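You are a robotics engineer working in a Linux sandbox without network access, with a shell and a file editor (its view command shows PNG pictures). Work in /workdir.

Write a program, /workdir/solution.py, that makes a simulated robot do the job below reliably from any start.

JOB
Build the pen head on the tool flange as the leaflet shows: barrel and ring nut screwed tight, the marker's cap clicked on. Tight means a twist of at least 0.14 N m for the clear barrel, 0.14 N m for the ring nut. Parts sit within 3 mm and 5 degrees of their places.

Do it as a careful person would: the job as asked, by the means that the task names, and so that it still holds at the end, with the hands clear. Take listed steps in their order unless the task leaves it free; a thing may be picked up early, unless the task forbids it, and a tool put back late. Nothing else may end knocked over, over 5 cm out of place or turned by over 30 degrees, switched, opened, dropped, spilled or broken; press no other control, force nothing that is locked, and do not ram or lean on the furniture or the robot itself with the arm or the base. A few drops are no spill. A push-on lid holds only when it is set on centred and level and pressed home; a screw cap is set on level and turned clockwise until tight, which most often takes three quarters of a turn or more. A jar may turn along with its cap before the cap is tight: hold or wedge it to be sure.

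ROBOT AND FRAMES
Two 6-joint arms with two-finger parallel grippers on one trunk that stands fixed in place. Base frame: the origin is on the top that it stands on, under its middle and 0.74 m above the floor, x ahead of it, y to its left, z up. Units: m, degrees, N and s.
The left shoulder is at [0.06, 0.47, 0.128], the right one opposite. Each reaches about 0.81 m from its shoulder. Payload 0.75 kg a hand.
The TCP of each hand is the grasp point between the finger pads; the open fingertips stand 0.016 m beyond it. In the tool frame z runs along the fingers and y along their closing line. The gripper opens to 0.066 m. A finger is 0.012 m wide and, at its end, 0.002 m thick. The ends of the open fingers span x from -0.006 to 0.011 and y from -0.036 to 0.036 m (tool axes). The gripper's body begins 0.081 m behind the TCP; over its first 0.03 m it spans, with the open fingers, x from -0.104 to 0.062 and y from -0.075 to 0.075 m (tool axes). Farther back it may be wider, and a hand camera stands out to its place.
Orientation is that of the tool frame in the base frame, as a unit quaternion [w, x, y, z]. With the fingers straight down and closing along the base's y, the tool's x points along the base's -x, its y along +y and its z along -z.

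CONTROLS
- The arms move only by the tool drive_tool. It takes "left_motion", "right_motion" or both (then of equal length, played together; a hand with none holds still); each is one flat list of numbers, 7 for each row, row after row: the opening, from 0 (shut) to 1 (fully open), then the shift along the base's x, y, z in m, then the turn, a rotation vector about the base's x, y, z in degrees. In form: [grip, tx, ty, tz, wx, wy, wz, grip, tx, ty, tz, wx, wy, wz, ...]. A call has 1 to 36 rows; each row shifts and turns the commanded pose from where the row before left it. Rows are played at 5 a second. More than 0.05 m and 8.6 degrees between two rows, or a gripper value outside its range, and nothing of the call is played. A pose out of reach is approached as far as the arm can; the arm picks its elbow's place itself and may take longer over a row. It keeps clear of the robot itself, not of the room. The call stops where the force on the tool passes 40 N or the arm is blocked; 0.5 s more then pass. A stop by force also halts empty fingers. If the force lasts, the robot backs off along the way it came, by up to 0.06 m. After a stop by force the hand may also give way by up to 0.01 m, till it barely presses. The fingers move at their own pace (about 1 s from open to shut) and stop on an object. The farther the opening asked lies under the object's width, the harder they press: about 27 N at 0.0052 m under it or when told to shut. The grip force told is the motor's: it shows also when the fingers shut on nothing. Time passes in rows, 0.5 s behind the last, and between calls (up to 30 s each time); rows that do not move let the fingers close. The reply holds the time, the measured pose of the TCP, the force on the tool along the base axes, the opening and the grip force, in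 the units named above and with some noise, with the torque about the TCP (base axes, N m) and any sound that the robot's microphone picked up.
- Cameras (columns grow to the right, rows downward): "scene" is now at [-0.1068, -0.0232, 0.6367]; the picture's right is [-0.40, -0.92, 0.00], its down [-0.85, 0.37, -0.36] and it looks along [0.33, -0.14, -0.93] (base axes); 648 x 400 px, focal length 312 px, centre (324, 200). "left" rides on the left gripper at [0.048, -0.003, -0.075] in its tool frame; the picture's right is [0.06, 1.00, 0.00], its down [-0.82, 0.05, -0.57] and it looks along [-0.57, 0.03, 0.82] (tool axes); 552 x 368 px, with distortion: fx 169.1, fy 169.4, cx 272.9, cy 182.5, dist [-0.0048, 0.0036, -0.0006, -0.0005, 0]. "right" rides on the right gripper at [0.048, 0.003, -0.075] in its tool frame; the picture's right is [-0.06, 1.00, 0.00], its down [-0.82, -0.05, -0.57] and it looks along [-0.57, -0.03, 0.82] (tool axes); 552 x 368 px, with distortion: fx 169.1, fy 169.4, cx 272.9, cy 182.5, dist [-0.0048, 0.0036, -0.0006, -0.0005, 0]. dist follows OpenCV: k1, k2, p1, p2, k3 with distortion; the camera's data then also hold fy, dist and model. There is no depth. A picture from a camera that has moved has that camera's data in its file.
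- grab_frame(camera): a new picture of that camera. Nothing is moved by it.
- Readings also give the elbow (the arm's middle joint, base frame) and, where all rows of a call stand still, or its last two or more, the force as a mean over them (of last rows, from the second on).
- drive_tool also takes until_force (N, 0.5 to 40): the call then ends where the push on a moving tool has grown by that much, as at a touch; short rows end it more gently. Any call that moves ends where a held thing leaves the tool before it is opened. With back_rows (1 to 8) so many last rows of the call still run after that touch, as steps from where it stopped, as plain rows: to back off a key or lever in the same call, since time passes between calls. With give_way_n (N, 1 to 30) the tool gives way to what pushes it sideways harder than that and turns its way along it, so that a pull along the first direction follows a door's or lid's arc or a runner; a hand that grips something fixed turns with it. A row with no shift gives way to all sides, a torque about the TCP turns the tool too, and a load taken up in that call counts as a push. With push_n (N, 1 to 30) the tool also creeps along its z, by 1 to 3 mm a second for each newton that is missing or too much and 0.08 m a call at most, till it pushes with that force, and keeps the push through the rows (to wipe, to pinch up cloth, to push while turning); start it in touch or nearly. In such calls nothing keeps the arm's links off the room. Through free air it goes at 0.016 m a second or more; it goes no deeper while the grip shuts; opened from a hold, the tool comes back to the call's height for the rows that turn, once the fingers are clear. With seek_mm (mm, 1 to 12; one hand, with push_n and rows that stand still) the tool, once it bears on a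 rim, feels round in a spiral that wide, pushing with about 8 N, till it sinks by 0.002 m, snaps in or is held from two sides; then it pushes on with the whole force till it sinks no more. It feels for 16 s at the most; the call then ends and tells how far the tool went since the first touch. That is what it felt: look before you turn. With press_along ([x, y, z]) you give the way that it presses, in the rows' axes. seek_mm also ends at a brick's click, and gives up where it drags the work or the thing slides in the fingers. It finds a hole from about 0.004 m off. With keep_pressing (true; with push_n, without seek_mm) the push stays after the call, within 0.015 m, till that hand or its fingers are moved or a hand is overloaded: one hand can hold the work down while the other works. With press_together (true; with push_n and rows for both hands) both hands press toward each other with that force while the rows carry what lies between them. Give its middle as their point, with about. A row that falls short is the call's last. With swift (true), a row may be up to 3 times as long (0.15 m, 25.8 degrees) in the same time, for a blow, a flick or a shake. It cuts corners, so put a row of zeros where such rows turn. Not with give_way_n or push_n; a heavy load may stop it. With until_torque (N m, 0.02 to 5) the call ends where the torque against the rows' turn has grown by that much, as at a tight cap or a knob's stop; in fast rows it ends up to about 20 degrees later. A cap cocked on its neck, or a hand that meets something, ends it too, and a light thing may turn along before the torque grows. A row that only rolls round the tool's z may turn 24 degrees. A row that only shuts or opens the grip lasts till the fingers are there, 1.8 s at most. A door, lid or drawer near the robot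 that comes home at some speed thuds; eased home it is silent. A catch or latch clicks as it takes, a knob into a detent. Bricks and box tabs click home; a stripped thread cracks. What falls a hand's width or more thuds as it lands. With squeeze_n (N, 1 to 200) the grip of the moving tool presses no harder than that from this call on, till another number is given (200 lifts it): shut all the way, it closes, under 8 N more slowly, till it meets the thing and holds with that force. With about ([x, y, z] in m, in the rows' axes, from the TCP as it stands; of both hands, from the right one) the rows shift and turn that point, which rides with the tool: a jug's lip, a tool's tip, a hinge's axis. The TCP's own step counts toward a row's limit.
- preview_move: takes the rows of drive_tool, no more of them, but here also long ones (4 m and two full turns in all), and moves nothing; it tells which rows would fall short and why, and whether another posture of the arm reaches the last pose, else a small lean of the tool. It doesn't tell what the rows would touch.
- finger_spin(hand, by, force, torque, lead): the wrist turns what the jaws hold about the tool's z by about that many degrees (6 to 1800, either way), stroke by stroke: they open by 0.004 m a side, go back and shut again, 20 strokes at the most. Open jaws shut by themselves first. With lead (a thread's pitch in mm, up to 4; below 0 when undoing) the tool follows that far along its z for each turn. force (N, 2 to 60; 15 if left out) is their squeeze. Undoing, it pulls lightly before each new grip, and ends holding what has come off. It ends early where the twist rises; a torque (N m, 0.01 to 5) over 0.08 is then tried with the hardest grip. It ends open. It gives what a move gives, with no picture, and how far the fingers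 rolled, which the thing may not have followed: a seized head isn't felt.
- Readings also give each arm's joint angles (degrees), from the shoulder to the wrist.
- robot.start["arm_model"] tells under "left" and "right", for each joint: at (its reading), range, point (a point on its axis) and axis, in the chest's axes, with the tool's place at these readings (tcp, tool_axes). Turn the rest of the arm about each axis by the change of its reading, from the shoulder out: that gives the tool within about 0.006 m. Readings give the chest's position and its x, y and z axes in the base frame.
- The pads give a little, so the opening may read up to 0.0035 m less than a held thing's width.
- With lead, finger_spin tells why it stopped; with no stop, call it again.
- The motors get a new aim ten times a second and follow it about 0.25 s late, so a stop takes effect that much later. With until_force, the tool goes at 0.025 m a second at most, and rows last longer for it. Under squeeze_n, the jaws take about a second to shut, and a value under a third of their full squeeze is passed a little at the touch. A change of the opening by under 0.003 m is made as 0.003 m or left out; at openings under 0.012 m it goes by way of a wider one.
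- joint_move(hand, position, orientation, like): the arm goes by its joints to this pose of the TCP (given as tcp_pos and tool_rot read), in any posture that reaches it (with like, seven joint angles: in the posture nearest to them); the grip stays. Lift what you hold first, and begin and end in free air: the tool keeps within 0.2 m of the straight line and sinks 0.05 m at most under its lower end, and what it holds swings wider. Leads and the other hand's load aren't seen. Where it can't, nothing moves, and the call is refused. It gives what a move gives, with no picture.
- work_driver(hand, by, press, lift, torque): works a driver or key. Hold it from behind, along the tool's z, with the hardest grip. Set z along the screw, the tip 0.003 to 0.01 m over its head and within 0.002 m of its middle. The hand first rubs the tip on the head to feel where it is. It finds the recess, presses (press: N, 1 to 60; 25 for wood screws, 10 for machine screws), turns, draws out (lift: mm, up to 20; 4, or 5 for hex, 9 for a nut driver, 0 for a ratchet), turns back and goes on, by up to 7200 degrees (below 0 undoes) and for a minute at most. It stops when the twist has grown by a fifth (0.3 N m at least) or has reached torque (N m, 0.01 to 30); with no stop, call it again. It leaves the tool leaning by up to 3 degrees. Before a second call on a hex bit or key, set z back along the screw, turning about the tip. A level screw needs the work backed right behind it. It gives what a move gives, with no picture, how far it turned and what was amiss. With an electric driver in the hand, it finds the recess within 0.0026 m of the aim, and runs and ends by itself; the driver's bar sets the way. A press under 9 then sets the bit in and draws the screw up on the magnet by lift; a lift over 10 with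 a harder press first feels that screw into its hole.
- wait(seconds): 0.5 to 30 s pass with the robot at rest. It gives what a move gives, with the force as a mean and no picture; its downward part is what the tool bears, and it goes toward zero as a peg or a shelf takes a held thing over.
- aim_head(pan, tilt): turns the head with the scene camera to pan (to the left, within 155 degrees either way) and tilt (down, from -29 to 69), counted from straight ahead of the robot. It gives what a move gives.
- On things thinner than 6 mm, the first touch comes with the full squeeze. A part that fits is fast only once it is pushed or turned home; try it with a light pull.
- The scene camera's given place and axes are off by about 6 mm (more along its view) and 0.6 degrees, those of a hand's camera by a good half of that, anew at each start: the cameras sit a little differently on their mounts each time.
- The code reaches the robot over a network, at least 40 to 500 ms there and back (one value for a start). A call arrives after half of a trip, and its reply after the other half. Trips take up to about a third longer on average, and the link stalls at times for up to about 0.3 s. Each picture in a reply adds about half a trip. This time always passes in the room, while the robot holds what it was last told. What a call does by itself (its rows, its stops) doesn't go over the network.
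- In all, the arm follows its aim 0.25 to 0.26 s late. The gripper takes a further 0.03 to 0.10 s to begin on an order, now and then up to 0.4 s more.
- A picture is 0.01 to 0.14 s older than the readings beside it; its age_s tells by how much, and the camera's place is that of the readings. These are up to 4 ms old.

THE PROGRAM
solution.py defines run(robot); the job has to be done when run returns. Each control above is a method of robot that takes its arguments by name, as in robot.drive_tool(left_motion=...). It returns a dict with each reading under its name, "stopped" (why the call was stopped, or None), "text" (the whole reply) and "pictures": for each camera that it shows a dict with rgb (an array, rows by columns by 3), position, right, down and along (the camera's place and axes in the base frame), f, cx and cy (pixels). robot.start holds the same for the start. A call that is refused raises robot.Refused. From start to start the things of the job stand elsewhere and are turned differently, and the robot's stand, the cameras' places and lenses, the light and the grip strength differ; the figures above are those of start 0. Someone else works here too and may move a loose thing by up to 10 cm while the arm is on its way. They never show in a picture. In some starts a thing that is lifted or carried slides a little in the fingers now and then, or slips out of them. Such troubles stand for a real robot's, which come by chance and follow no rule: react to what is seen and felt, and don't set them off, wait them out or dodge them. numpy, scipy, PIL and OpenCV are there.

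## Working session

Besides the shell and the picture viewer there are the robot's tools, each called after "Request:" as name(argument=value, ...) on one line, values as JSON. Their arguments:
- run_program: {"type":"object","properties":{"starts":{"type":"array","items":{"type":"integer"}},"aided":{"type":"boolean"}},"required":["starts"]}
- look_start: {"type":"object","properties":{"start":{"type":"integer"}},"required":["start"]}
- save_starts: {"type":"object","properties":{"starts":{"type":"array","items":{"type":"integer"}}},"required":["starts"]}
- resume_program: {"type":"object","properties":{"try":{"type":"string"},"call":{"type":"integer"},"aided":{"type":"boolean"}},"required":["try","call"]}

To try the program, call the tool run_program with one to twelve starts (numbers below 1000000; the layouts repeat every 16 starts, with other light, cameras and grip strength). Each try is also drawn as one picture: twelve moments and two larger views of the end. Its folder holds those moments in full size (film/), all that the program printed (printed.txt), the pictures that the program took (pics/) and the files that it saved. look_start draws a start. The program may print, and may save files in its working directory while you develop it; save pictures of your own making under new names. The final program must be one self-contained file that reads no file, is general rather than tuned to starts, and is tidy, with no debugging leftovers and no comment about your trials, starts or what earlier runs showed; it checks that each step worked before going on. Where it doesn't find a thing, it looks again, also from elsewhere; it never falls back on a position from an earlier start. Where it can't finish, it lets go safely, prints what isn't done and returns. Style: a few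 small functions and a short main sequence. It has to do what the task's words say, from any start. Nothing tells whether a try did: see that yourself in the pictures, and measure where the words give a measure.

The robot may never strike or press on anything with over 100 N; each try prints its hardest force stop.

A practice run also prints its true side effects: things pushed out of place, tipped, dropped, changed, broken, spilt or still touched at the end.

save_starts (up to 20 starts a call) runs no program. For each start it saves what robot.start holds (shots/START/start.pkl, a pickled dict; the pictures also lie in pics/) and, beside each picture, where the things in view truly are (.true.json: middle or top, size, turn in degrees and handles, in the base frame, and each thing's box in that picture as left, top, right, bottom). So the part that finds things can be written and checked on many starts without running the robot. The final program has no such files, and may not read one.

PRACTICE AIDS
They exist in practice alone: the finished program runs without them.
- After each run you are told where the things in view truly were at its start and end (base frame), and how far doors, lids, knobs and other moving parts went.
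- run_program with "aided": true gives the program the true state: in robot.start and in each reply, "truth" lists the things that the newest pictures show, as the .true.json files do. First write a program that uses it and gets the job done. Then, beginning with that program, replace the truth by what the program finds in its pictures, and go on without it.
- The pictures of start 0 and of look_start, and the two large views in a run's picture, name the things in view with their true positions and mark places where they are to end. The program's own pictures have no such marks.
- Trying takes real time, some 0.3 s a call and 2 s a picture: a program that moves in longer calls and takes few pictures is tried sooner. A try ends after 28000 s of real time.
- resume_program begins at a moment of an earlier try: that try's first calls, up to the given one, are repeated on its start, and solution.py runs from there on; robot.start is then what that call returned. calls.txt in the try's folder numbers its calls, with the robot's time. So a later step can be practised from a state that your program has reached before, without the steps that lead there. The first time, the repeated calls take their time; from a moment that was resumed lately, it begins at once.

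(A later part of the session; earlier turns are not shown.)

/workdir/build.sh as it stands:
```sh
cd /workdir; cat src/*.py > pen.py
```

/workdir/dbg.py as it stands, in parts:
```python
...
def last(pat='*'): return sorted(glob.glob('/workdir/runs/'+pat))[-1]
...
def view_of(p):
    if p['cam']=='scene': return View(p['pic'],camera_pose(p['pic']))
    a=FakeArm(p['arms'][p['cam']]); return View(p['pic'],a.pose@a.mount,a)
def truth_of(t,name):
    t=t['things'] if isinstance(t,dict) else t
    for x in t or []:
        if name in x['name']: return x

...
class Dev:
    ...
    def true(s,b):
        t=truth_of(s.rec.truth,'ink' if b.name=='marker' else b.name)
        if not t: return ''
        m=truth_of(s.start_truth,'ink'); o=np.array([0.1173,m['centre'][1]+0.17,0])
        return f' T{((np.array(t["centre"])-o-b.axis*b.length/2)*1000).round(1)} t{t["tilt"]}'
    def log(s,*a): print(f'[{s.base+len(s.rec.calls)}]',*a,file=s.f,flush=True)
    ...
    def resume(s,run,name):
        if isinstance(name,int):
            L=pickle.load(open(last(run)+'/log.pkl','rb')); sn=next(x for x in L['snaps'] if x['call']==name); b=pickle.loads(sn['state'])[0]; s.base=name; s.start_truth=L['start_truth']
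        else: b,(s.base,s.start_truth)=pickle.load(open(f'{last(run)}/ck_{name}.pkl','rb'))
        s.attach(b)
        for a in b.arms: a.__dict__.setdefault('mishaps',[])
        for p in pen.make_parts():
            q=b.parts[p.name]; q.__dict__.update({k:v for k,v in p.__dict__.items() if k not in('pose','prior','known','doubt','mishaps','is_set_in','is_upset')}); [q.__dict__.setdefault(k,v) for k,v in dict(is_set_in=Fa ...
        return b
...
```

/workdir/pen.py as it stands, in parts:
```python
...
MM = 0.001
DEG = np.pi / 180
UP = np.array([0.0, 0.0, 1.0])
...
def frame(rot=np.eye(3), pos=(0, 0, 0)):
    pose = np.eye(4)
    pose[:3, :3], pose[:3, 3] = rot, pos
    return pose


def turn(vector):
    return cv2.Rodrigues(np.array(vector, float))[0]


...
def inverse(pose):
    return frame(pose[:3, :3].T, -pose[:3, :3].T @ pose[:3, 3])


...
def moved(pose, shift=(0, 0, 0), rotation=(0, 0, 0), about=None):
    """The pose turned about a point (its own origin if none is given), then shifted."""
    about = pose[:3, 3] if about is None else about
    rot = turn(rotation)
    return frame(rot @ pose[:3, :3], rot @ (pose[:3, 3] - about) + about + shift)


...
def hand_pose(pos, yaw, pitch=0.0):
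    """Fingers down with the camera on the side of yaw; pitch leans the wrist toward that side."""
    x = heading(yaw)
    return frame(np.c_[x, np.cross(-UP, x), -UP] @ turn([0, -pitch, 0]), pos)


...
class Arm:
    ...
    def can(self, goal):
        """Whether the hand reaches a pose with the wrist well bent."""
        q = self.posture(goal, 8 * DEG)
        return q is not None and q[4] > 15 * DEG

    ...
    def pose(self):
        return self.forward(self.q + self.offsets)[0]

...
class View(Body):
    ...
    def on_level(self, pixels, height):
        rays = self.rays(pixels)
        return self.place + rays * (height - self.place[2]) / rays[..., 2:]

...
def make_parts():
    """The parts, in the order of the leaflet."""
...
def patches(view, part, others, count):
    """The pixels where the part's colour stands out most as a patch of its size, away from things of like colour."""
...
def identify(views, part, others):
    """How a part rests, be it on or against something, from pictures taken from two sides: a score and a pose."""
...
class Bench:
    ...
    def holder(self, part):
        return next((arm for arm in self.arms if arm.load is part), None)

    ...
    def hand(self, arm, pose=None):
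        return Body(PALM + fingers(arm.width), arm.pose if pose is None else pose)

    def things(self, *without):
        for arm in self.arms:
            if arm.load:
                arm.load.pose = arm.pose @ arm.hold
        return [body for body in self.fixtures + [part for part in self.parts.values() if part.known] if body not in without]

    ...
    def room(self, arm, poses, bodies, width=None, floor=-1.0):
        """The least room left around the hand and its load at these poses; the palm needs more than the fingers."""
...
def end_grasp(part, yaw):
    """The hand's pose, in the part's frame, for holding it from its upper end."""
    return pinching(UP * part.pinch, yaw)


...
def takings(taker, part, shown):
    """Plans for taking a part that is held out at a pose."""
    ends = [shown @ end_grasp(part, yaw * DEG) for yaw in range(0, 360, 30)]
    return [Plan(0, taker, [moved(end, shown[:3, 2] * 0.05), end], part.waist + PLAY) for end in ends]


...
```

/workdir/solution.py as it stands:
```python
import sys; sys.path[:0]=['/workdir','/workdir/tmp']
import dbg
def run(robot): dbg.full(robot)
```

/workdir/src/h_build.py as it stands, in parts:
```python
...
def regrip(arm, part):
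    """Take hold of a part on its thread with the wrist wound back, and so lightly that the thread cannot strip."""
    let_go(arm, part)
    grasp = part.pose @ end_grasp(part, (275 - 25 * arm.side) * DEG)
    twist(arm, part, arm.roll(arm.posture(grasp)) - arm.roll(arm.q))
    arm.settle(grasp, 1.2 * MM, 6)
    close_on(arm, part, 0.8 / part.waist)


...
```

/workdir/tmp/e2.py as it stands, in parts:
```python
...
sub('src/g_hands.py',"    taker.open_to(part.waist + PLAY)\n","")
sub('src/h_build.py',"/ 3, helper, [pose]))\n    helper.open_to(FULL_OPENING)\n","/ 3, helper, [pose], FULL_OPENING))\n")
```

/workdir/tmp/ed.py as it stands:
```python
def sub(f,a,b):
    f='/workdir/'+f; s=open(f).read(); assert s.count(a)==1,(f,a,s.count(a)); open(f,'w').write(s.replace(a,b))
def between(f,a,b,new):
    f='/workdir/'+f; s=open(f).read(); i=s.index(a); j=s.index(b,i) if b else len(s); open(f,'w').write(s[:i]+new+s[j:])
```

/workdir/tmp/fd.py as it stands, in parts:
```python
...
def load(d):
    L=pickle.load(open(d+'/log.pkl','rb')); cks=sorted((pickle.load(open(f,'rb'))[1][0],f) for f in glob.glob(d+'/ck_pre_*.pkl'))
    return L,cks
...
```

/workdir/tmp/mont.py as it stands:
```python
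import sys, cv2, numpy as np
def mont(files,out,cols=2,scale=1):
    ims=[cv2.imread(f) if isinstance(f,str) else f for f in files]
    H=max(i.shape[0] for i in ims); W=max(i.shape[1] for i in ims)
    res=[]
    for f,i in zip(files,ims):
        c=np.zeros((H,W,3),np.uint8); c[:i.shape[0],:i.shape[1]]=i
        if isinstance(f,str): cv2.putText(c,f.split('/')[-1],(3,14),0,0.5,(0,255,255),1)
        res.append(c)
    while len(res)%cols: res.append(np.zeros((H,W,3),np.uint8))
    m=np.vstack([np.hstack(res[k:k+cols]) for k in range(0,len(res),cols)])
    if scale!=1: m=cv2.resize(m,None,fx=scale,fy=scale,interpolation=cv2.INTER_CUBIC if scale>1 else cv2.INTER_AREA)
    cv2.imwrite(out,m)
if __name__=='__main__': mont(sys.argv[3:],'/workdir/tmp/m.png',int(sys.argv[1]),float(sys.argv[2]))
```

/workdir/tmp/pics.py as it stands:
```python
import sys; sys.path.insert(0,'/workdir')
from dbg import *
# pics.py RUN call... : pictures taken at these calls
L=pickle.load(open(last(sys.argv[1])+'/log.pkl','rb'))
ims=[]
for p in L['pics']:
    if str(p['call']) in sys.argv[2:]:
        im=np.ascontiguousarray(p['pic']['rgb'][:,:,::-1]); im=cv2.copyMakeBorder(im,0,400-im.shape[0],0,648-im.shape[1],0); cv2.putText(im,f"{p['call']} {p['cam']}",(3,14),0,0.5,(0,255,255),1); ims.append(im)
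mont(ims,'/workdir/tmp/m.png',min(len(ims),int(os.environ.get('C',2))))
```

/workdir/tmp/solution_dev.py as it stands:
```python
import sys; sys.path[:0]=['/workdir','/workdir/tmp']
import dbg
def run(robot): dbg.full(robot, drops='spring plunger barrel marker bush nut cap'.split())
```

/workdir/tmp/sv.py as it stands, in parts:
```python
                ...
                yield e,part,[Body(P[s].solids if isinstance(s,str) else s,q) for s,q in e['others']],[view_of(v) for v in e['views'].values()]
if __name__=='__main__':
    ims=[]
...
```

```bash
cd /workdir; show(){ awk -v a=$2 -v b=$3 -F'[][]' '$2>=a && $2<=b' runs/$1/out.txt | grep -vE "settle True|MARK" | cut -c1-${4:-150}; }; show 039_start105 630 735; echo; show 039_start107 405 445; echo; grep -B8 "tighten 0.21" runs/039_start114/out.txt | cut -c1-100;  grep -B10 -A6 "tighten 0.00" runs/039_start102/out.txt | cut -c1-100
```

```text
[680]     begin take the nut: right n89 [ 116. -348.   26.] yaw260 pitch-20
[682]   fit46 nut s0.69 [ -10.8 -329.     0.9] ax[ 0. -0.] T[  -9.3 -328.    -0. ] t0
[685]     glide True n3 gap[-0.8  0.3 -0.6] f[1.2, 0.9, 2.2]
[687]     close_on right w0.0385 F24.8
[691]     glide True n4 gap[-0.4 -0.   0.9] f[0.2, -1.4, -2.8] foot 46.3
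[691] put_down  right
[693]     begin put the nut down: right n2 [  60. -232.   26.] yaw270 pitch-20
[702]     glide True n9 gap[ 0.2  0.3 -1. ] f[1.5, 2.1, 19.7] foot -0.9
[708]     glide True n5 gap[-0.3  0.6 -0.6] f[2.0, 0.1, -2.8]
[708] locate  nut
[711]     find nut [ -65.8 -213.1    0.1] ax[0. 0.] T[ -65.3 -211.    -0.1] t0
[714]     begin look at the nut: right n3 [  64. -258.   71.] yaw270 pitch25
[717]     begin look at the nut: right n2 [  77. -237.   71.] yaw0 pitch25
[720]     identify 1.13
[720]     examine nut n9 [ -65.6 -209.6   -0.1] ax[-0.4 -8.4] z0.99 T[ -65.2 -209.5    0.1] t0
[720] pick  nut
[723]     begin take the nut: right n3 [  60. -240.   25.] yaw260 pitch10
[724]   fit47 nut s0.79 [ -66.3 -210.     0.2] ax[-0.4 -8.3] T[ -65.2 -209.5    0.1] t0
[726]     begin take the nut: right n2 [  59. -240.   26.] yaw270 pitch10
[728]   fit48 nut s0.76 [ -66.6 -211.1   -0. ] ax[-0.4 -8.3] T[ -65.2 -209.5    0.1] t0
[732]     glide True n4 gap[-0.1 -0.8 -0.1] f[-1.4, 0.8, 2.4]
[734]     close_on right w0.0385 F25.2

[408]     glide True n5 gap[0.8 0.3 1.2] f[0.6, -2.8, -1.7]
[408] inspect  right marker
[410]     begin watch: left n2 [123.  81. 248.] yaw90 pitch35
[412]   fit35 marker s0.75 [-0.1 -0.7 60.5] ax[-0.  0.] T[ 0.7 -1.  62. ] t0 flange s0.96
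[412]   fit36 marker s0.74 [ 0.1 -1.  60.5] ax[-0.1  0.2] T[ 0.8 -1.2 62. ] t0 flange s0.96
[412]     is_on_flange True
[416] locate  bush
[417]     find nut [ -64.3 -138.2    0.1] ax[0. 0.] T[ -64.3 -137.    -0.1] t0
[417]     find bush [-145.3  -56.2    0.1] ax[0. 0.] T[-145.3  -54.    -0.1] t0
[417] pick  bush
[420]     begin take the bush: right n3 [-22. -92.  26.] yaw270 pitch30
[421]   fit37 bush s0.78 [-145.9  -55.4   -1.6] ax[-0. -0.] T[-145.3  -54.    -0. ] t0
[423]     begin take the bush: right n2 [-23. -91.  25.] yaw270 pitch30
[426]   fit38 bush s0.74 [-145.7  -55.3   -1.1] ax[-0. -0.] T[-145.3  -54.    -0. ] t0
[429]     glide True n3 gap[-1.7 -0.6  0.1] f[0.6, 0.9, 2.2]
[435]     close_on right w0.0276 F32.9
[439]     glide True n4 gap[-0.2  0.3 -0.7] f[-1.2, -0.4, -3.8] foot 43.1
[439] put_down  right
[441]     begin put the bush down: right n2 [  20. -247.   30.] yaw270 pitch31

[602]     twist 4 got 2.3 m0.24 w0.0391 
[603]     twist 4 got 3.5 m0.3 w0.0391 
[604]     twist 4 got 4.3 m0.25 w0.0391 
[605]     twist 4 got 3.9 m0.26 w0.0391 
[606]     twist 4 got 4.0 m0.25 w0.0391 
[607]     twist 4 got 4.1 m0.32 w0.0391 
[608]     twist 4 got 3.7 m0.25 w0.0391 
[609]     twist 4 got 4.6 m0.28 w0.0391 
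[609]     tighten 0.21
[602]     drive right EVENT  stopped in row 24 (right hand): the held thing left the tool; the comma
[602]     twist 165 got 130.0 m-0.03 w0.0122 STOP
[603]     twist 4 got 3.7 m0.01 w0.0122 
[604]     twist 4 got 3.7 m0.03 w0.0122 
[605]     twist 4 got 4.1 m0.07 w0.0122 
[606]     twist 4 got 3.8 m0.03 w0.0122 
[607]     twist 4 got 4.1 m0.06 w0.0122 
[608]     twist 4 got 3.8 m0.04 w0.0122 
[609]     twist 4 got 4.1 m0.03 w0.0122 
[610]     twist 4 got 3.8 m0.07 w0.0122 
[610]     tighten 0.00
[617]     settle True n5 gap[ 0.3 -0.5 -0.5] 0.4
[618]     close_on right w0.0391 F18.5
[619]     twist 165 got 164.8 m0.11 w0.0391 
[627]     settle False n6 gap[ 0.7 -1.6 -0.4] 0.5
[628]     close_on right w0.0392 F18.4
[629]     twist 165 got 164.9 m0.06 w0.0392 
```

```bash
cd /workdir; show(){ awk -v a=$2 -v b=$3 -F'[][]' '$2>=a && $2<=b' runs/$1/out.txt | grep -vE "MARK" | cut -c1-${4:-150}; }; show 039_start102 572 603 170;  show 039_start114 585 603 100; python3 - <<'E'
import pickle
L=pickle.load(open('runs/039_start102/log.pkl','rb'))
for c in L['calls'][599:603]: print(c[0],{k:v for k,v in c[1].items() if 'motion' not in k},c[2]['right_tcp_pos'],c[2]['right_force'],c[2]['right_grip_width'],c[2].get('heard'),c[2]['stopped'])
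E
grep -l "left the tool" runs/0[23]*/out.txt | wc -l; grep -h -A1 "left the tool" runs/0[23]*/out.txt | grep -c twist
```

```text
[578]     glide False n9 gap[ 0.  -0.3 -3.1] f[-2.1, -3.7, 3.5] foot 118.1
[578] screw  right nut
[586]     settle True n3 gap[0.3 0.4 1.2] 0.4
[587]     close_on right w0.0391 F18.6
[588]     twist 165 got 164.7 m0.06 w0.0391 
[594]     settle True n4 gap[ 0.7 -0.3  0.7] 0.6
[595]     close_on right w0.0392 F19.0
[596]     twist 165 got 164.4 m0.08 w0.0392 
[600]     settle True n2 gap[-0.3 -0.4 -2.1] 0.4
[601]     close_on right w0.0383 F19.5
[602]     drive right EVENT  stopped in row 24 (right hand): the held thing left the tool; the commanded pose is now the measured one
[602]     twist 165 got 130.0 m-0.03 w0.0122 STOP
[603]     twist 4 got 3.7 m0.01 w0.0122 
[585]     settle True n3 gap[ 0.   0.5 -1.7] 0.3
[586]     close_on right w0.0389 F17.8
[587]     twist 165 got 164.4 m0.11 w0.0389 
[591]     settle True n2 gap[-0.1  1.1 -0.4] 0.2
[592]     close_on right w0.0391 F17.6
[593]     twist 165 got 164.4 m0.12 w0.0391 
[599]     settle True n4 gap[ 0.5  0.5 -1.4] 0.4
[600]     close_on right w0.0391 F17.6
[601]     twist 165 got 89.5 m-0.27 w0.0391 STOP
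[602]     twist 4 got 2.3 m0.24 w0.0391 
[603]     twist 4 got 3.5 m0.3 w0.0391 
drive_tool {} [0.1088, 0.0239, 0.1509] [-0.1, 1.6, -1.6] 0.0544 None None
drive_tool {'squeeze_n': np.float64(20.0)} [0.1086, 0.0241, 0.1525] [-0.5, 2.2, 0.5] 0.0383 None None
drive_tool {'until_torque': 0.12} [0.1125, 0.0216, 0.161] [0.3, 3.0, 1.6] 0.0122 None stopped in row 24 (right hand): the held thing left the tool; the commanded pose is now the measured one
drive_tool {} [0.1123, 0.0212, 0.1611] [0.4, -4.2, -4.1] 0.0122 None None
2
2
```

```bash
cd /workdir; python3 - <<'E'
import sys; sys.path.insert(0,'/workdir/tmp')
from ed import *
sub('src/h_build.py',"grasp = part.pose @ end_grasp(part, (275 - 25 * arm.side) * DEG)","grasp = moved(part.pose @ end_grasp(part, (275 - 25 * arm.side) * DEG), -UP * 5 * MM)")
E
sh build.sh; cp tmp/solution_dev.py solution.py
```

```text
(no output)
```

Request:
run_program(starts=[200,201,202,203,204,205,206,207,208,209,210,211], aided=true)

```text
start 200: the program ran to its end; ended at 2567 s after 1623 calls; force stops 2, the hardest at 40 N; side effects: none; picture: runs/040_start200/film.png
truly, at the start (base frame, m): long spring middle [0.077, -0.105, 0.012], turned 62.0 degrees; brass plunger middle [-0.033, 0.165, 0.012], turned 55.0 degrees; purple ink marker middle [0.147, -0.15, 0.068], turned -90.0 degrees; guide bush middle [0.189, -0.186, 0.008], turned -14.0 degrees; clear barrel middle [0.19, 0.008, 0.017], turned -97.0 degrees; ring nut middle [0.185, 0.135, 0.01], turned 21.0 degrees; purple marker cap middle [0.148, -0.21, 0.057], turned -90.0 degrees
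truly, at the end (base frame, m): long spring middle [0.118, 0.02, 0.044], turned -77.0 degrees; brass plunger middle [0.117, 0.02, 0.068], turned -112.0 degrees; purple ink marker middle [0.109, 0.015, 0.142], turned -155.0 degrees; guide bush middle [0.189, -0.186, 0.008], turned -14.0 degrees; clear barrel middle [0.117, 0.02, 0.072], turned 91.0 degrees; ring nut middle [0.185, 0.135, 0.01], turned 21.0 degrees; purple marker cap middle [0.148, -0.21, 0.057], turned -90.0 degrees; leaflet middle [0.344, 0.049, 0.133], turned -92.0 degrees
truly, parts that move: light switch rocker turns from -7 (shut) to 7 (open) degrees: 7 at the start, 7 to 7 on the way, 7 at the end
Not fitted: marker, bush, nut, cap

start 201: the program ran to its end; ended at 6718 s after 4553 calls; force stops 0; side effects: none; picture: runs/040_start201/film.png
truly, at the start (base frame, m): long spring middle [0.135, 0.184, 0.012], turned -130.0 degrees; brass plunger middle [0.088, 0.107, 0.012], turned 111.0 degrees; purple ink marker middle [0.147, -0.2, 0.068], turned -90.0 degrees; guide bush middle [0.158, 0.081, 0.008], turned 36.0 degrees; clear barrel middle [0.088, -0.15, 0.017], turned -65.0 degrees; ring nut middle [0.108, -0.358, 0.01], turned 6.0 degrees; purple marker cap middle [0.148, -0.26, 0.057], turned -90.0 degrees
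truly, at the end (base frame, m): long spring middle [0.117, -0.03, 0.044], turned -158.0 degrees; brass plunger middle [0.117, -0.029, 0.068], turned 134.0 degrees; purple ink marker middle [0.117, -0.03, 0.126], turned 126.0 degrees; clear barrel middle [0.117, -0.03, 0.072], turned -159.0 degrees; ring nut middle [0.117, -0.03, 0.125], turned 158.0 degrees; purple marker cap middle [0.018, -0.024, 0.007], turned 178.0 degrees; leaflet middle [0.348, -0.01, 0.133], turned -89.0 degrees
truly, parts that move: light switch rocker turns from -7 (shut) to 7 (open) degrees: 7 at the start, 7 to 7 on the way, 7 at the end
Not fitted: cap

start 202: the program ran to its end; ended at 1522 s after 838 calls; force stops 0; side effects: none; picture: runs/040_start202/film.png
truly, at the start (base frame, m): long spring middle [0.033, 0.201, 0.012], turned -143.0 degrees; brass plunger middle [0.081, -0.203, 0.012], turned 161.0 degrees; purple ink marker middle [0.147, -0.2, 0.068], turned -90.0 degrees; guide bush middle [0.205, 0.042, 0.008], turned -88.0 degrees; clear barrel middle [0.105, 0.096, 0.017], turned -65.0 degrees; ring nut middle [0.205, -0.326, 0.01], turned -41.0 degrees; purple marker cap middle [0.148, -0.26, 0.057], turned -90.0 degrees; leaflet middle [0.345, -0.027, 0.133], turned -91.0 degrees
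truly, at the end (base frame, m): long spring middle [0.118, -0.031, 0.044], turned -3.0 degrees; brass plunger middle [0.117, -0.03, 0.068], turned 139.0 degrees; purple ink marker middle [0.073, -0.161, 0.007], turned -90.0 degrees; guide bush middle [0.206, 0.042, 0.008], turned -89.0 degrees; clear barrel middle [0.117, -0.03, 0.072], turned -157.0 degrees; ring nut middle [0.205, -0.326, 0.01], turned -41.0 degrees; purple marker cap middle [0.148, -0.26, 0.057], turned -90.0 degrees; leaflet middle [0.345, -0.027, 0.133], turned -91.0 degrees
truly, parts that move: light switch rocker turns from -7 (shut) to 7 (open) degrees: 7 at the start, 7 to 7 on the way, 7 at the end
Not fitted: marker, bush, nut, cap

start 203: the program ran to its end; ended at 1255 s after 1185 calls; force stops 0; side effects: none; picture: runs/040_start203/film.png
truly, at the start (base frame, m): long spring middle [0.023, 0.102, 0.012], turned 55.0 degrees; brass plunger middle [0.048, 0.261, 0.012], turned -1.0 degrees; purple ink marker middle [0.147, -0.2, 0.068], turned -90.0 degrees; guide bush middle [-0.028, -0.084, 0.008], turned -31.0 degrees; clear barrel middle [0.111, 0.109, 0.017], turned 160.0 degrees; ring nut middle [0.053, -0.167, 0.01], turned 40.0 degrees; purple marker cap middle [0.148, -0.26, 0.057], turned -90.0 degrees; leaflet middle [0.339, -0.085, 0.133], turned -91.0 degrees
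truly, at the end (base frame, m): long spring middle [0.117, -0.029, 0.044], turned -138.0 degrees; brass plunger middle [0.117, -0.03, 0.068], turned -108.0 degrees; purple ink marker middle [-0.013, -0.239, 0.007], turned -89.0 degrees; guide bush middle [-0.028, -0.084, 0.008], turned -31.0 degrees; clear barrel middle [0.117, -0.03, 0.072], turned 7.0 degrees; ring nut middle [0.053, -0.167, 0.01], turned 40.0 degrees; purple marker cap middle [0.148, -0.261, 0.057], turned -89.0 degrees; leaflet middle [0.339, -0.085, 0.133], turned -91.0 degrees; light switch rocker middle [0.435, -0.63, 0.403], turned to 7.0 degrees (shut -7.0, open 7.0)
truly, parts that move: light switch rocker turns from -7 (shut) to 7 (open) degrees: 7 at the start, 7 to 7 on the way, 7 at the end
Not fitted: marker, bush, nut, cap

start 204: the program ran to its end; ended at 6119 s after 4413 calls; force stops 0; side effects: none; picture: runs/040_start204/film.png
truly, at the start (base frame, m): long spring middle [0.103, 0.12, 0.012], turned 70.0 degrees; brass plunger middle [-0.037, 0.196, 0.012], turned -159.0 degrees; purple ink marker middle [0.147, -0.2, 0.068], turned -90.0 degrees; guide bush middle [0.066, -0.181, 0.008], turned -101.0 degrees; clear barrel middle [0.074, 0.207, 0.017], turned 46.0 degrees; ring nut middle [0.022, -0.096, 0.01], turned 87.0 degrees; purple marker cap middle [0.148, -0.26, 0.057], turned -90.0 degrees; leaflet middle [0.339, -0.045, 0.133], turned -91.0 degrees
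truly, at the end (base frame, m): long spring middle [0.116, -0.03, 0.044], turned 115.0 degrees; brass plunger middle [0.117, -0.03, 0.068], turned 45.0 degrees; purple ink marker middle [0.117, -0.03, 0.126], turned -24.0 degrees; guide bush middle [0.014, -0.242, 0.008], turned -55.0 degrees; clear barrel middle [0.117, -0.03, 0.072], turned -17.0 degrees; ring nut middle [0.022, -0.096, 0.01], turned 87.0 degrees; purple marker cap middle [0.148, -0.26, 0.057], turned -90.0 degrees; leaflet middle [0.339, -0.045, 0.133], turned -91.0 degrees
truly, parts that move: light switch rocker turns from -7 (shut) to 7 (open) degrees: 7 at the start, 7 to 7 on the way, 7 at the end
Not fitted: bush, nut, cap

start 205: the program ran to its end; ended at 1577 s after 998 calls; force stops 1, the hardest at 40 N; side effects: ph spring on the floor; picture: runs/040_start205/film.png
truly, at the start (base frame, m): long spring middle [0.011, 0.16, 0.012], turned -117.0 degrees; brass plunger middle [0.014, 0.115, 0.012], turned -52.0 degrees; purple ink marker middle [0.147, -0.2, 0.068], turned -90.0 degrees; guide bush middle [0.264, -0.279, 0.008], turned 2.0 degrees; clear barrel middle [0.095, -0.117, 0.017], turned 156.0 degrees; ring nut middle [0.155, 0.076, 0.01], turned -43.0 degrees; purple marker cap middle [0.148, -0.26, 0.057], turned -90.0 degrees; leaflet middle [0.322, -0.003, 0.133], turned -91.0 degrees
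truly, at the end (base frame, m): brass plunger middle [0.014, 0.115, 0.012], turned -52.0 degrees; purple ink marker middle [0.147, -0.2, 0.068], turned -90.0 degrees; guide bush middle [0.264, -0.279, 0.008], turned 2.0 degrees; clear barrel middle [0.095, -0.117, 0.017], turned 156.0 degrees; ring nut middle [0.155, 0.076, 0.01], turned -43.0 degrees; purple marker cap middle [0.148, -0.26, 0.057], turned -90.0 degrees; leaflet middle [0.322, -0.003, 0.133], turned -91.0 degrees
truly, parts that move: light switch rocker turns from -7 (shut) to 7 (open) degrees: 7 at the start, 7 to 7 on the way, 7 at the end
Not fitted: spring, plunger, barrel, marker, bush, nut, cap

start 206: the program ran to its end; ended at 1823 s after 1156 calls; force stops 0; side effects: none; picture: runs/040_start206/film.png
truly, at the start (base frame, m): long spring middle [0.105, -0.066, 0.012], turned 74.0 degrees; brass plunger middle [0.002, 0.33, 0.012], turned -180.0 degrees; purple ink marker middle [0.147, -0.15, 0.068], turned -90.0 degrees; guide bush middle [-0.023, -0.243, 0.008], turned -23.0 degrees; clear barrel middle [0.095, 0.154, 0.017], turned 130.0 degrees; ring nut middle [0.278, -0.219, 0.01], turned 47.0 degrees; purple marker cap middle [0.148, -0.21, 0.057], turned -90.0 degrees; leaflet middle [0.29, 0.067, 0.133], turned -90.0 degrees
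truly, at the end (base frame, m): brass plunger middle [0.117, 0.02, 0.068], turned -91.0 degrees; purple ink marker middle [0.117, 0.02, 0.126], turned 136.0 degrees; guide bush middle [-0.001, -0.243, 0.008], turned -36.0 degrees; clear barrel middle [0.117, 0.02, 0.072], turned -1.0 degrees; ring nut middle [0.278, -0.219, 0.01], turned 47.0 degrees; purple marker cap middle [0.148, -0.21, 0.057], turned -90.0 degrees; leaflet middle [0.29, 0.067, 0.133], turned -90.0 degrees
truly, parts that move: light switch rocker turns from -7 (shut) to 7 (open) degrees: 7 at the start, 7 to 7 on the way, 7 at the end
Not fitted: bush, nut, cap

start 207: the program ran to its end; ended at 1270 s after 1107 calls; force stops 0; side effects: none; picture: runs/040_start207/film.png
truly, at the start (base frame, m): long spring middle [0.196, -0.14, 0.012], turned -148.0 degrees; brass plunger middle [0.042, 0.092, 0.012], turned 154.0 degrees; purple ink marker middle [0.147, -0.2, 0.068], turned -90.0 degrees; guide bush middle [0.103, -0.133, 0.008], turned -115.0 degrees; clear barrel middle [0.156, 0.187, 0.017], turned -65.0 degrees; ring nut middle [-0.002, -0.105, 0.01], turned 118.0 degrees; purple marker cap middle [0.148, -0.26, 0.057], turned -90.0 degrees; leaflet middle [0.348, -0.051, 0.133], turned -89.0 degrees
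truly, at the end (base frame, m): long spring middle [0.117, -0.029, 0.044], turned 103.0 degrees; purple ink marker middle [0.147, -0.2, 0.068], turned -90.0 degrees; guide bush middle [0.103, -0.133, 0.008], turned -115.0 degrees; clear barrel middle [0.156, 0.187, 0.017], turned -65.0 degrees; ring nut middle [-0.002, -0.105, 0.01], turned 118.0 degrees; purple marker cap middle [0.148, -0.26, 0.057], turned -90.0 degrees; leaflet middle [0.348, -0.051, 0.133], turned -89.0 degrees
truly, parts that move: light switch rocker turns from -7 (shut) to 7 (open) degrees: 7 at the start, 7 to 7 on the way, 7 at the end
Not fitted: plunger, barrel, marker, bush, nut, cap

start 208: the program ran to its end; ended at 1978 s after 1279 calls; force stops 0; side effects: none; picture: runs/040_start208/film.png
truly, at the start (base frame, m): long spring middle [0.098, 0.143, 0.012], turned 157.0 degrees; brass plunger middle [-0.004, 0.174, 0.012], turned -79.0 degrees; purple ink marker middle [0.147, -0.2, 0.068], turned -90.0 degrees; guide bush middle [0.03, -0.221, 0.008], turned 104.0 degrees; clear barrel middle [0.185, -0.08, 0.017], turned -49.0 degrees; ring nut middle [0.013, -0.129, 0.01], turned 75.0 degrees; purple marker cap middle [0.148, -0.26, 0.057], turned -90.0 degrees; leaflet middle [0.342, -0.027, 0.133], turned -91.0 degrees
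truly, at the end (base frame, m): long spring middle [0.116, -0.03, 0.044], turned 78.0 degrees; brass plunger middle [0.118, -0.03, 0.068], turned 133.0 degrees; purple ink marker middle [0.117, -0.03, 0.126], turned -131.0 degrees; guide bush middle [0.14, -0.224, 0.042], turned 97.0 degrees; clear barrel middle [0.117, -0.03, 0.072], turned -31.0 degrees; ring nut middle [0.013, -0.129, 0.01], turned 76.0 degrees; purple marker cap middle [0.148, -0.26, 0.057], turned -90.0 degrees; leaflet middle [0.342, -0.027, 0.133], turned -91.0 degrees
truly, parts that move: light switch rocker turns from -7 (shut) to 7 (open) degrees: 7 at the start, 7 to 7 on the way, 7 at the end
Not fitted: bush, nut, cap

start 209: the program ran to its end; ended at 1893 s after 1407 calls; force stops 0; side effects: none; picture: runs/040_start209/film.png
truly, at the start (base frame, m): long spring middle [0.079, -0.071, 0.012], turned -80.0 degrees; brass plunger middle [0.139, 0.134, 0.012], turned 120.0 degrees; purple ink marker middle [0.147, -0.15, 0.068], turned -90.0 degrees; guide bush middle [0.005, -0.121, 0.008], turned 152.0 degrees; clear barrel middle [0.18, -0.063, 0.017], turned 93.0 degrees; ring nut middle [0.181, -0.323, 0.01], turned 21.0 degrees; purple marker cap middle [0.148, -0.21, 0.057], turned -90.0 degrees; leaflet middle [0.345, 0.057, 0.133], turned -91.0 degrees
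truly, at the end (base frame, m): long spring middle [0.117, 0.019, 0.044], turned -143.0 degrees; brass plunger middle [0.118, 0.02, 0.068], turned -168.0 degrees; purple ink marker middle [0.117, 0.02, 0.126], turned -135.0 degrees; clear barrel middle [0.117, 0.02, 0.072], turned -16.0 degrees; ring nut middle [0.117, 0.02, 0.125], turned 107.0 degrees; purple marker cap middle [0.117, 0.021, 0.179], turned -5.0 degrees; leaflet middle [0.345, 0.057, 0.133], turned -91.0 degrees; light switch rocker middle [0.435, -0.58, 0.403], turned to 7.0 degrees (shut -7.0, open 7.0)
truly, parts that move: light switch rocker turns from -7 (shut) to 7 (open) degrees: 7 at the start, 7 to 7 on the way, 7 at the end
The pen head is built.

start 210: the program ran to its end; ended at 1384 s after 989 calls; force stops 0; side effects: none; picture: runs/040_start210/film.png
truly, at the start (base frame, m): long spring middle [0.076, 0.318, 0.012], turned 145.0 degrees; brass plunger middle [0.147, 0.22, 0.012], turned -133.0 degrees; purple ink marker middle [0.147, -0.2, 0.068], turned -90.0 degrees; guide bush middle [0.068, -0.232, 0.008], turned -48.0 degrees; clear barrel middle [0.072, 0.184, 0.017], turned 60.0 degrees; ring nut middle [-0.007, -0.216, 0.01], turned -52.0 degrees; purple marker cap middle [0.148, -0.26, 0.057], turned -90.0 degrees; leaflet middle [0.31, -0.043, 0.133], turned -95.0 degrees
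truly, at the end (base frame, m): long spring middle [0.117, -0.03, 0.044], turned 139.0 degrees; brass plunger middle [0.117, -0.029, 0.068], turned -147.0 degrees; purple ink marker middle [0.117, -0.03, 0.126], turned 151.0 degrees; clear barrel middle [0.117, -0.03, 0.072], turned -175.0 degrees; ring nut middle [0.117, -0.03, 0.125], turned -137.0 degrees; purple marker cap middle [0.118, -0.03, 0.179], turned -90.0 degrees; leaflet middle [0.31, -0.043, 0.133], turned -95.0 degrees; light switch rocker middle [0.435, -0.63, 0.403], turned to 7.0 degrees (shut -7.0, open 7.0)
truly, parts that move: light switch rocker turns from -7 (shut) to 7 (open) degrees: 7 at the start, 7 to 7 on the way, 7 at the end
The pen head is built.

start 211: the program ran to its end; ended at 1001 s after 633 calls; force stops 0; side effects: none; picture: runs/040_start211/film.png
truly, at the start (base frame, m): long spring middle [0.165, 0.144, 0.012], turned -50.0 degrees; brass plunger middle [0.074, 0.177, 0.012], turned -16.0 degrees; purple ink marker middle [0.147, -0.2, 0.068], turned -90.0 degrees; guide bush middle [0.16, -0.13, 0.008], turned -134.0 degrees; clear barrel middle [0.057, -0.162, 0.017], turned -147.0 degrees; ring nut middle [-0.033, -0.19, 0.01], turned 11.0 degrees; purple marker cap middle [0.148, -0.26, 0.057], turned -90.0 degrees; leaflet middle [0.338, -0.03, 0.133], turned -90.0 degrees
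truly, at the end (base frame, m): long spring middle [0.116, -0.03, 0.044], turned 17.0 degrees; brass plunger middle [0.117, -0.031, 0.068], turned 63.0 degrees; purple ink marker middle [-0.02, -0.238, 0.007], turned 89.0 degrees; guide bush middle [0.16, -0.13, 0.008], turned -134.0 degrees; clear barrel middle [0.117, -0.03, 0.072], turned -90.0 degrees; ring nut middle [-0.033, -0.19, 0.01], turned 11.0 degrees; purple marker cap middle [0.148, -0.26, 0.057], turned -90.0 degrees; leaflet middle [0.338, -0.03, 0.133], turned -90.0 degrees
truly, parts that move: light switch rocker turns from -7 (shut) to 7 (open) degrees: 7 at the start, 7 to 7 on the way, 7 at the end
Not fitted: marker, bush, nut, cap
```

```bash
cd /workdir; python3 tmp/ds.py '040*' | cut -c1-230
```

```text
040_start200 FAILED [1623] END real 1842s cpu 349s [1004]     drive left EVENT  stopped in row 3 (left hand): the force on the tool passed it [1009]     drive left EVENT  stopped in row 2 (left hand): the force on the tool passed 
    @61 spring [77, -103, 12] t0: 
    @161 plunger [-18, 145, 11] t90: PUTx2; HAN;
    @566 marker [123, 27, 142] t13: fingers were stopped above; is not where it was seen; SEA; is not where it was seen; SEA; is not where it was seen; SEA; is nowhere to be seen; is not where it was seenx3;
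040_start201 FAILED [4553] END real 3618s cpu 768s
    @104 plunger [106, 88, 12] t0: HAN;
    @397 marker [177, -122, 7] t90: HAN;
    @560 bush [145, 186, 8] t0: PUT;
    @922 nut [75, -203, 10] t180: PUTx5; does not get upright; PUTx5; does not get upright; PUTx5; does not get upright; is no longer where it was ; PUTx5; does not get upright;
    @4191 cap [18, -24, 7] t90: SEA; is nowhere to be seen; SEA; is nowhere to be seen; SEA; is nowhere to be seen; SEA; is nowhere to be seen; SEA;
040_start202 FAILED [838] END real 1253s cpu 191s
    @59 spring [59, 124, 12] t0: HAN;
    @228 barrel [180, 101, 17] t92: is not where it was seenx3; SEA; HAN;
    @487 marker [148, -134, 30] t105: is no longer where it was x3; SEA; fingers missed ; SEA; HAN; no room to hand over; HAN; no room to hand over; HAN;
040_start203 FAILED [1185] END real 1271s cpu 220s
    @61 spring [183, 360, 8] t90: cannot be made out; PUTx2;
    @644 plunger [100, 175, 12] t180: PUTx2;
    @789 plunger [97, 196, 11] t90: PUT; HAN;
    @1092 marker [221, -225, 7] t90: HAN; no room to hand over; HAN; no room to hand over; HAN; no room to hand over; HAN; no room to hand over; HAN;
040_start204 FAILED [4413] END real 3856s cpu 1245
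    @103 plunger [153, 96, 11] t90: PUT; HAN;
    @419 marker [190, -142, 7] t90: HAN;
    @567 bush [26, -176, 8] t180: PUTx3; fingers missed ; PUTx5; does not get upright; PUT; fingers missed ; PUTx2; fingers missed ; PUT;
040_start205 FAILED [998] END real 1841s cpu 519s
     is no longer where it was ;
    @89 spring [-1860, 31, -732] t90: is not where it was seenx3; no room to take x2; SEA; is not where it was seen; SEA; is not where it was seen; SEA; is not where it was seen; no room to take ;
    @576 spring ?: is not where it was seen; no room to take ; is not where it was seenx3; SEA; is not where it was seen; SEA; is no longer where it was ; SEA; is not where it was seen;
040_start206 FAILED [1156] END real 1687s cpu 347s
    @59 spring [105, -63, 12] t0: HAN;
    @388 marker [-75, -132, 7] t90: HAN;
    @538 bush [-1, -243, 8] t0: is no longer where it was x27;
040_start207 FAILED [1107] END real 1255s cpu 220s
    @58 spring [208, -183, 8] t90: no room to take ; PUT;
    @224 plunger [28, 22, 11] t90: SEA; is not where it was seen; SEA; is not where it was seen; SEA; is nowhere to be seen; SEA; is nowhere to be seen; SEA;
040_start208 FAILED [1279] END real 1870s cpu 458s
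    @61 spring [117, 154, 8] t90: PUT; is no longer where it was ;
    @246 plunger ?: PUTx3; HAN;
    @746 bush [140, -224, 42] t0: is not where it was seenx5; SEA; is not where it was seen; SEA; is not where it was seen; SEA; is not where it was seen; SEA; is not where it was seen;
040_start209 BUILT [1407] END real 1434s cpu 191s
    @106 plunger [131, 130, 12] t0: HAN;
    @246 barrel [120, 165, 17] t92: HAN;
    @610 nut [128, -72, 10] t0: 
    @787 cap [28, -279, 7] t90: PUTx5; does not get upright; PUTx5; does not get upright;
040_start210 BUILT [989] END real 1092s cpu 140s
    @97 plunger [177, 257, 11] t90: PUT; HAN;
    @421 marker [148, -140, 27] t71: PUT; HAN;
    @621 bush [61, -229, 8] t0: 
    @756 nut [-7, -216, 10] t0: 
040_start211 FAILED [633] END real 779s cpu 110s
     is no longer where it was ;
    @91 spring [157, 52, 12] t0: 
    @190 plunger [-31, 148, 12] t0: HAN;
    @295 barrel [65, -128, 17] t92: HAN;
    @519 marker [144, -120, 28] t103: is not where it was seen; SEA; HAN; no room to hand over; HAN; no room to hand over; HAN; no room to hand over; HAN;
```

```bash
cd /workdir; cat > tmp/sh.sh <<'E'
# sh.sh RUN from to [width] [exclude]
awk -v a=$2 -v b=$3 -F'[][]' '$2>=a && $2<=b' /workdir/runs/$1/out.txt | grep -vE "${5:-settle True|MARK|glide True|TROUBLE}" | cut -c1-${4:-150}
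E
for s in 202 203 211; do grep -m1 -B9 -A1 "no room to hand" runs/040_start$s/out.txt | grep -vE "settle|glide" | cut -c1-140; echo; done; sh tmp/sh.sh 040_start206 536 580
```

```text
[681]   fit35 marker s0.71 [ 32.2 -89.4  30.8] ax[  1.5 -55.9] T[ 31.1 -41.6  16. ] t105
[688]     close_on right w0.0115 F32.6
[692] hand_over  right
[697]     begin hand the marker over: right n5 [136.  60. 210.] yaw259 pitch43
[697]   TROUBLE in hand_over : no room to hand the marker over
[697] PRINT Setback: no room to hand the marker over.

[1115]     begin take the marker: right n2 [ 218. -249.   19.] yaw251 pitch10
[1117]   fit49 marker s0.87 [  83.  -257.5   11.4] ax[18.3 54.3] T[  83.3 -255.6    9.8] t90
[1124]     close_on right w0.0118 F33.0
[1128] hand_over  right
[1128]   TROUBLE in hand_over : no room to hand the marker over
[1128] PRINT Setback: no room to hand the marker over.

[561]     begin take the marker: right n2 [ 153. -151.   47.] yaw286 pitch-0
[564]   fit38 marker s0.83 [  45.2 -151.    45.4] ax[-15.2  53.3] T[  43.7 -149.5   44.2] t103
[574]     close_on right w0.0115 F33.3
[578] hand_over  right
[578]   TROUBLE in hand_over : no room to hand the marker over
[578] PRINT Setback: no room to hand the marker over.

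[536]     DROP bush [  -1. -243.  152.] yaw287 pitch0
[538] PRINT Setback: the bush slipped out of the fingers.
[538] back_off 
[549] locate  bush
[550]     find nut [ 158.9 -241.6    0.1] ax[0. 0.] T[ 160.7 -239.    -0.1] t0
[550]     find bush [-120.  -266.6    0.1] ax[0. 0.] T[-118.3 -263.    -0.1] t0
[553]     begin look at the bush: right n3 [   1. -259.   66.] yaw300 pitch25
[556]     begin look at the bush: right n2 [ -16. -254.   66.] yaw210 pitch25
[559]     identify 0.49
[559]     examine bush n9 [-150.8 -291.5   62.7] ax[-23.2  52.3] z-0.06 T[-115.  -270.3    8.4] t0
[559] pick  bush
[562]     begin take the bush: right n3 [ -44. -254.   66.] yaw294 pitch-50
[563] PRINT Setback: the bush is no longer where it was seen.
[563] back_off 
[568] locate  bush
[569]     find nut [ 158.9 -241.6    0.1] ax[0. 0.] T[ 160.7 -239.    -0.1] t0
[569]     find bush [-121.  -266.6    0.1] ax[0. 0.] T[-118.3 -263.    -0.1] t0
[572]     begin look at the bush: right n3 [   0. -259.   66.] yaw300 pitch25
[575]     begin look at the bush: right n2 [ -17. -254.   66.] yaw210 pitch25
[578]     identify 0.50
[578]     examine bush n9 [-147.3 -296.2   66. ] ax[-17.7  54.4] z0.07 T[-115.8 -270.6    7.5] t0
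[578] pick  bush
```

```bash
cd /workdir; python3 tmp/pics.py 040_start206 554 557; cat > tmp/h1.py <<'E'
import sys; sys.path[:0]=['/workdir']
from dbg import *
for run,call in (('040_start202',697),('040_start203',1128),('040_start211',578)):
    cks=sorted((pickle.load(open(f,'rb'))[1][0],f) for f in glob.glob(f'runs/{run}/ck_pre_marker*.pkl'))
    b=pickle.load(open([f for c,f in cks if c>=call][0],'rb'))[0]
    g=b.holder(b.parts['marker']); print(run,g.name,(inverse(g.hold)[:3,3]*1000).round(),g.hold[:3,2], 'taker',g.twin.width,(g.twin.pose[:3,3]*1000).round())
    part,taker,bodies=g.load,g.twin,b.things(g.load)
    for aside, roll in itertools.product((0.09, 0.04), np.arange(0, 360, 15) * DEG):
        give = hand_pose(b.flange.place + [0.02, aside, 0.21], g.side * 90 * DEG, 45 * DEG) @ frame(turn(UP * roll))
        shown = give @ g.hold
        if shown[2,2]>0.4:
            rooms = [b.room(taker, plan.poses, bodies + [b.hand(g, give)], plan.width) for plan in takings(taker, part, shown) if all(map(taker.can, plan.poses))]
            print('  ',aside,round(roll/DEG),round(shown[2,2],2),g.can(give),len(rooms),round(1000*max(rooms,default=-1),1),'giver room',round(1000*b.room(g,[give],bodies),1))
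E
python3 tmp/h1.py
```

```text
040_start202 right [-0. 10. 33.] [-0.92 -0.   -0.39] taker 0.0657 [169. 332. 285.]
   0.09 0 0.93 True 12 -7.2 giver room 70.0
   0.09 15 0.91 True 11 -7.2 giver room 69.4
   0.09 30 0.84 True 11 -7.2 giver room 70.7
   0.09 45 0.74 True 11 -7.2 giver room 73.0
   0.09 60 0.6 True 0 -1000 giver room 73.5
   0.09 75 0.45 True 0 -1000 giver room 74.7
   0.09 285 0.45 True 11 -30.5 giver room 73.7
   0.09 300 0.6 True 11 -7.2 giver room 73.5
   0.09 315 0.74 True 11 -7.5 giver room 73.0
   0.09 330 0.84 True 11 -7.5 giver room 73.3
   0.09 345 0.91 True 11 -7.2 giver room 72.5
   0.04 0 0.93 True 12 -7.2 giver room 53.0
   0.04 15 0.91 True 11 -7.2 giver room 53.5
   0.04 30 0.84 True 12 -7.2 giver room 54.7
   0.04 45 0.74 True 11 -7.2 giver room 56.9
   0.04 60 0.6 True 0 -1000 giver room 60.2
   0.04 75 0.45 True 0 -1000 giver room 64.2
   0.04 285 0.45 True 11 -55.0 giver room 64.2
   0.04 300 0.6 True 11 -31.8 giver room 60.2
   0.04 315 0.74 True 11 -7.5 giver room 56.9
   0.04 330 0.84 True 11 -7.5 giver room 54.6
   0.04 345 0.91 True 11 -7.2 giver room 53.5
040_start203 right [ -4. -11.  39.] [-0.98 -0.    0.19] taker 0.0659 [168. 327. 281.]
   0.09 0 0.56 True 11 26.6 giver room 54.9
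   0.09 15 0.54 True 11 26.6 giver room 53.9
   0.09 30 0.47 True 11 26.6 giver room 56.4
   0.09 330 0.47 True 11 26.6 giver room 60.3
   0.09 345 0.54 True 11 26.6 giver room 56.0
   0.04 0 0.56 True 11 26.6 giver room 53.0
   0.04 15 0.54 True 11 26.6 giver room 53.9
   0.04 30 0.47 True 11 26.6 giver room 56.4
   0.04 330 0.47 True 11 26.6 giver room 56.4
   0.04 345 0.54 True 10 26.6 giver room 53.7
040_start211 right [  4. -12.  26.] [-0.97  0.    0.24] taker 0.066 [169. 329. 283.]
   0.09 0 0.52 True 11 39.1 giver room 62.0
   0.09 15 0.49 True 11 39.1 giver room 62.4
   0.09 30 0.42 True 11 39.1 giver room 64.3
   0.09 330 0.42 True 11 39.1 giver room 65.5
   0.09 345 0.49 True 11 39.1 giver room 63.2
   0.04 0 0.52 True 11 39.1 giver room 60.6
   0.04 15 0.49 True 11 39.1 giver room 61.2
   0.04 30 0.42 True 11 39.1 giver room 63.1
   0.04 330 0.42 True 11 39.1 giver room 62.7
   0.04 345 0.49 True 4 39.1 giver room 61.1
```

View /workdir/tmp/m.png

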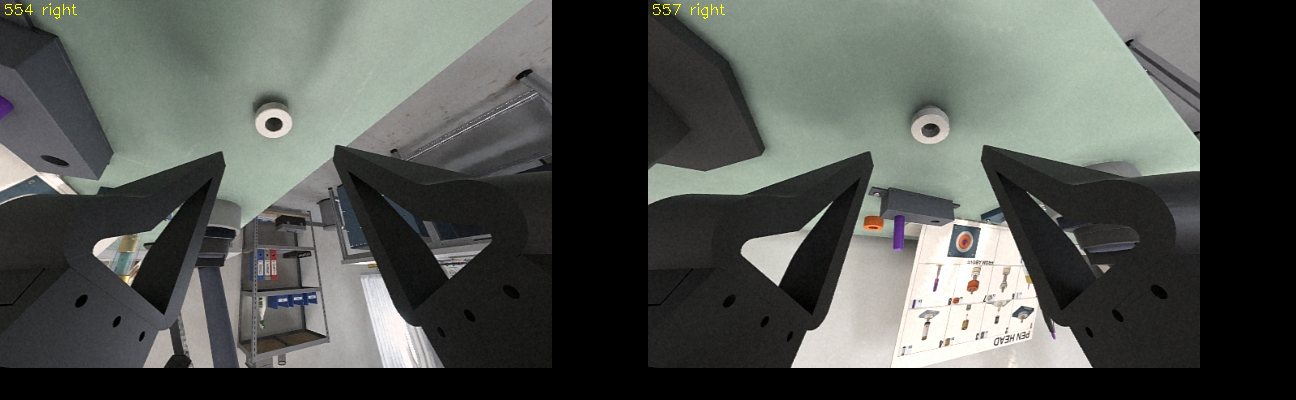

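```bash
cd /workdir; cat > tmp/ex.py <<'E'
import sys; sys.path[:0]=['/workdir']
from dbg import *
def examines(run):
    d=last(run); L=pickle.load(open(d+'/log.pkl','rb'))
    for sn in L['snaps']:
        if sn['fn']!='examine': continue
        b,(part,)=pickle.loads(sn['state'])
        for p in pen.make_parts():
            b.parts[p.name].__dict__.update({k:v for k,v in p.__dict__.items() if k not in('pose','prior','known','doubt','mishaps','is_set_in','is_upset')})
        ps=L['pics'][sn['pic']:sn['pic']+2]
        if len(ps)<2 or any(p['cam']=='scene' for p in ps): continue
        t=truth_of(ps[1]['truth'],'ink' if part.name=='marker' else part.name)
        off=b.flange.place-[0.1173,truth_of(L['start_truth'],'ink')['centre'][1]+0.17,0]
        yield sn['call'],b,part,[view_of(p) for p in ps],t,off
if __name__=='__main__':
  for call,b,part,views,t,off in examines(sys.argv[1]):
    if call<int(sys.argv[2]): continue
    print(call,part.name,part.place,t['centre']+off,t['tilt'])
    for v in views: print([(v.on_level(px,0.008)*1000).round() for px in patches(v,part,b.things(part),5)])
    s,q=identify(views,part,b.things(part)); print(s,q[:3,3]*1000,q[:3,2]); break
E
python3 tmp/ex.py 040_start206 540;  sh tmp/sh.sh 040_start201 922 1500 | grep -E "examine|begin (take|put)|PRINT|close_on|glide False" | awk '/begin take/{l=$0;next} /close_on/{print l;next} {print}' | cut -c1-125 | head -50
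```

```text
550 bush [-0.01 -0.25  0.  ] [-0.   -0.24  0.01] 0
[array([ -98., -199.,    8.]), array([-100., -345.,    8.]), array([-100., -275.,    8.]), array([  -5., -237.,    8.]), array([  91., -169.,    8.])]
[array([   1., -243.,    8.])]
0.4947949517340887 [ -35.76 -272.87   62.71] [-0.4   0.91 -0.06]
[922] PRINT Setback: the nut slipped out of the fingers.
[939]     examine nut n11 [ -44.8 -171.    20.1] ax[ 0. -0.] z-1.00 T[ -42.3 -173.    20. ] t180
[945]     begin take the nut: right n2 [  72. -191.   21.] yaw320 pitch-40
[963]     begin put the nut down: right n4 [  48. -200.   33.] yaw180 pitch50
[988]     examine nut n9 [ -50.8 -173.1   20.1] ax[-57.3   0. ] z0.00 T[ -50.2 -171.    20. ] t90
[994]     begin take the nut: right n2 [  56. -197.   26.] yaw180 pitch50
[1015]     begin put the nut down: right n2 [  49. -194.   16.] yaw330 pitch-40
[1041]     examine nut n9 [ -67.5 -171.7   20.1] ax[ 0. -0.] z-1.00 T[ -66.3 -172.    20. ] t180
[1048]     begin take the nut: right n2 [  49. -190.   21.] yaw320 pitch-40
[1066]     begin put the nut down: right n4 [  48. -200.   33.] yaw180 pitch50
[1091]     examine nut n9 [ -50.5 -173.7   20.1] ax[-57.3   0. ] z0.00 T[ -49.2 -172.    20. ] t90
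[1097]     begin take the nut: right n2 [  56. -198.   27.] yaw180 pitch50
[1116]     begin put the nut down: right n2 [  49. -194.   16.] yaw330 pitch-40
[1141]     examine nut n9 [ -66.  -229.2   20.1] ax[ 0. -0.] z-1.00 T[ -65.3 -228.    20. ] t180
[1147]     begin take the nut: right n2 [  58. -244.   20.] yaw280 pitch-40
[1162]     begin put the nut down: right n2 [  48. -240.   33.] yaw180 pitch50
[1175] PRINT Setback: the nut does not get upright.
[1189]     examine nut n8 [ -52.6 -222.5   20.1] ax[-57.3   0. ] z0.00 T[ -51.2 -222.    20. ] t90
[1195]     begin take the nut: right n2 [  53. -248.   26.] yaw359 pitch-40
[1214]     begin put the nut down: right n4 [  50. -246.   18.] yaw210 pitch50
[1239]     examine nut n9 [ -65.  -213.2   20.1] ax[ 0. -0.] z-1.00 T[ -64.3 -214.    20. ] t180
[1245]     begin take the nut: right n2 [  53. -231.   20.] yaw310 pitch-40
[1262]     begin put the nut down: right n2 [  48. -200.   32.] yaw180 pitch50
[1289]     examine nut n9 [ -52.6 -169.3   20.1] ax[-57.3   0. ] z0.00 T[ -51.2 -170.    20. ] t90
[1295]     begin take the nut: right n2 [  55. -196.   26.] yaw180 pitch50
[1312]     begin put the nut down: right n2 [  49. -194.   17.] yaw330 pitch-40
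[1338]     examine nut n9 [ -69.1 -172.1   20.1] ax[ 0. -0.] z-1.00 T[ -67.3 -172.    20. ] t179
[1345]     begin take the nut: right n2 [  47. -191.   21.] yaw320 pitch-40
[1361]     begin put the nut down: right n4 [  48. -200.   33.] yaw180 pitch50
[1386]     examine nut n9 [ -52.8 -172.4   20.1] ax[-57.3   0. ] z0.00 T[ -52.2 -170.    20. ] t90
[1392]     begin take the nut: right n2 [  54. -197.   27.] yaw180 pitch50
[1409]     begin put the nut down: right n2 [  49. -194.   17.] yaw330 pitch-40
[1422] PRINT Setback: the nut does not get upright.
[1436]     examine nut n8 [ -68.5 -173.6   20.1] ax[ 0. -0.] z-1.00 T[ -67.3 -172.    20. ] t180
[1444]     begin take the nut: right n4 [  49. -208.   22.] yaw230 pitch50
[1459]     begin put the nut down: right n2 [  47. -200.   31.] yaw0 pitch-40
[1486]     examine nut n9 [ -52.7 -178.9   20.1] ax[-57.3   0. ] z0.00 T[ -52.2 -176.    20. ] t90
```

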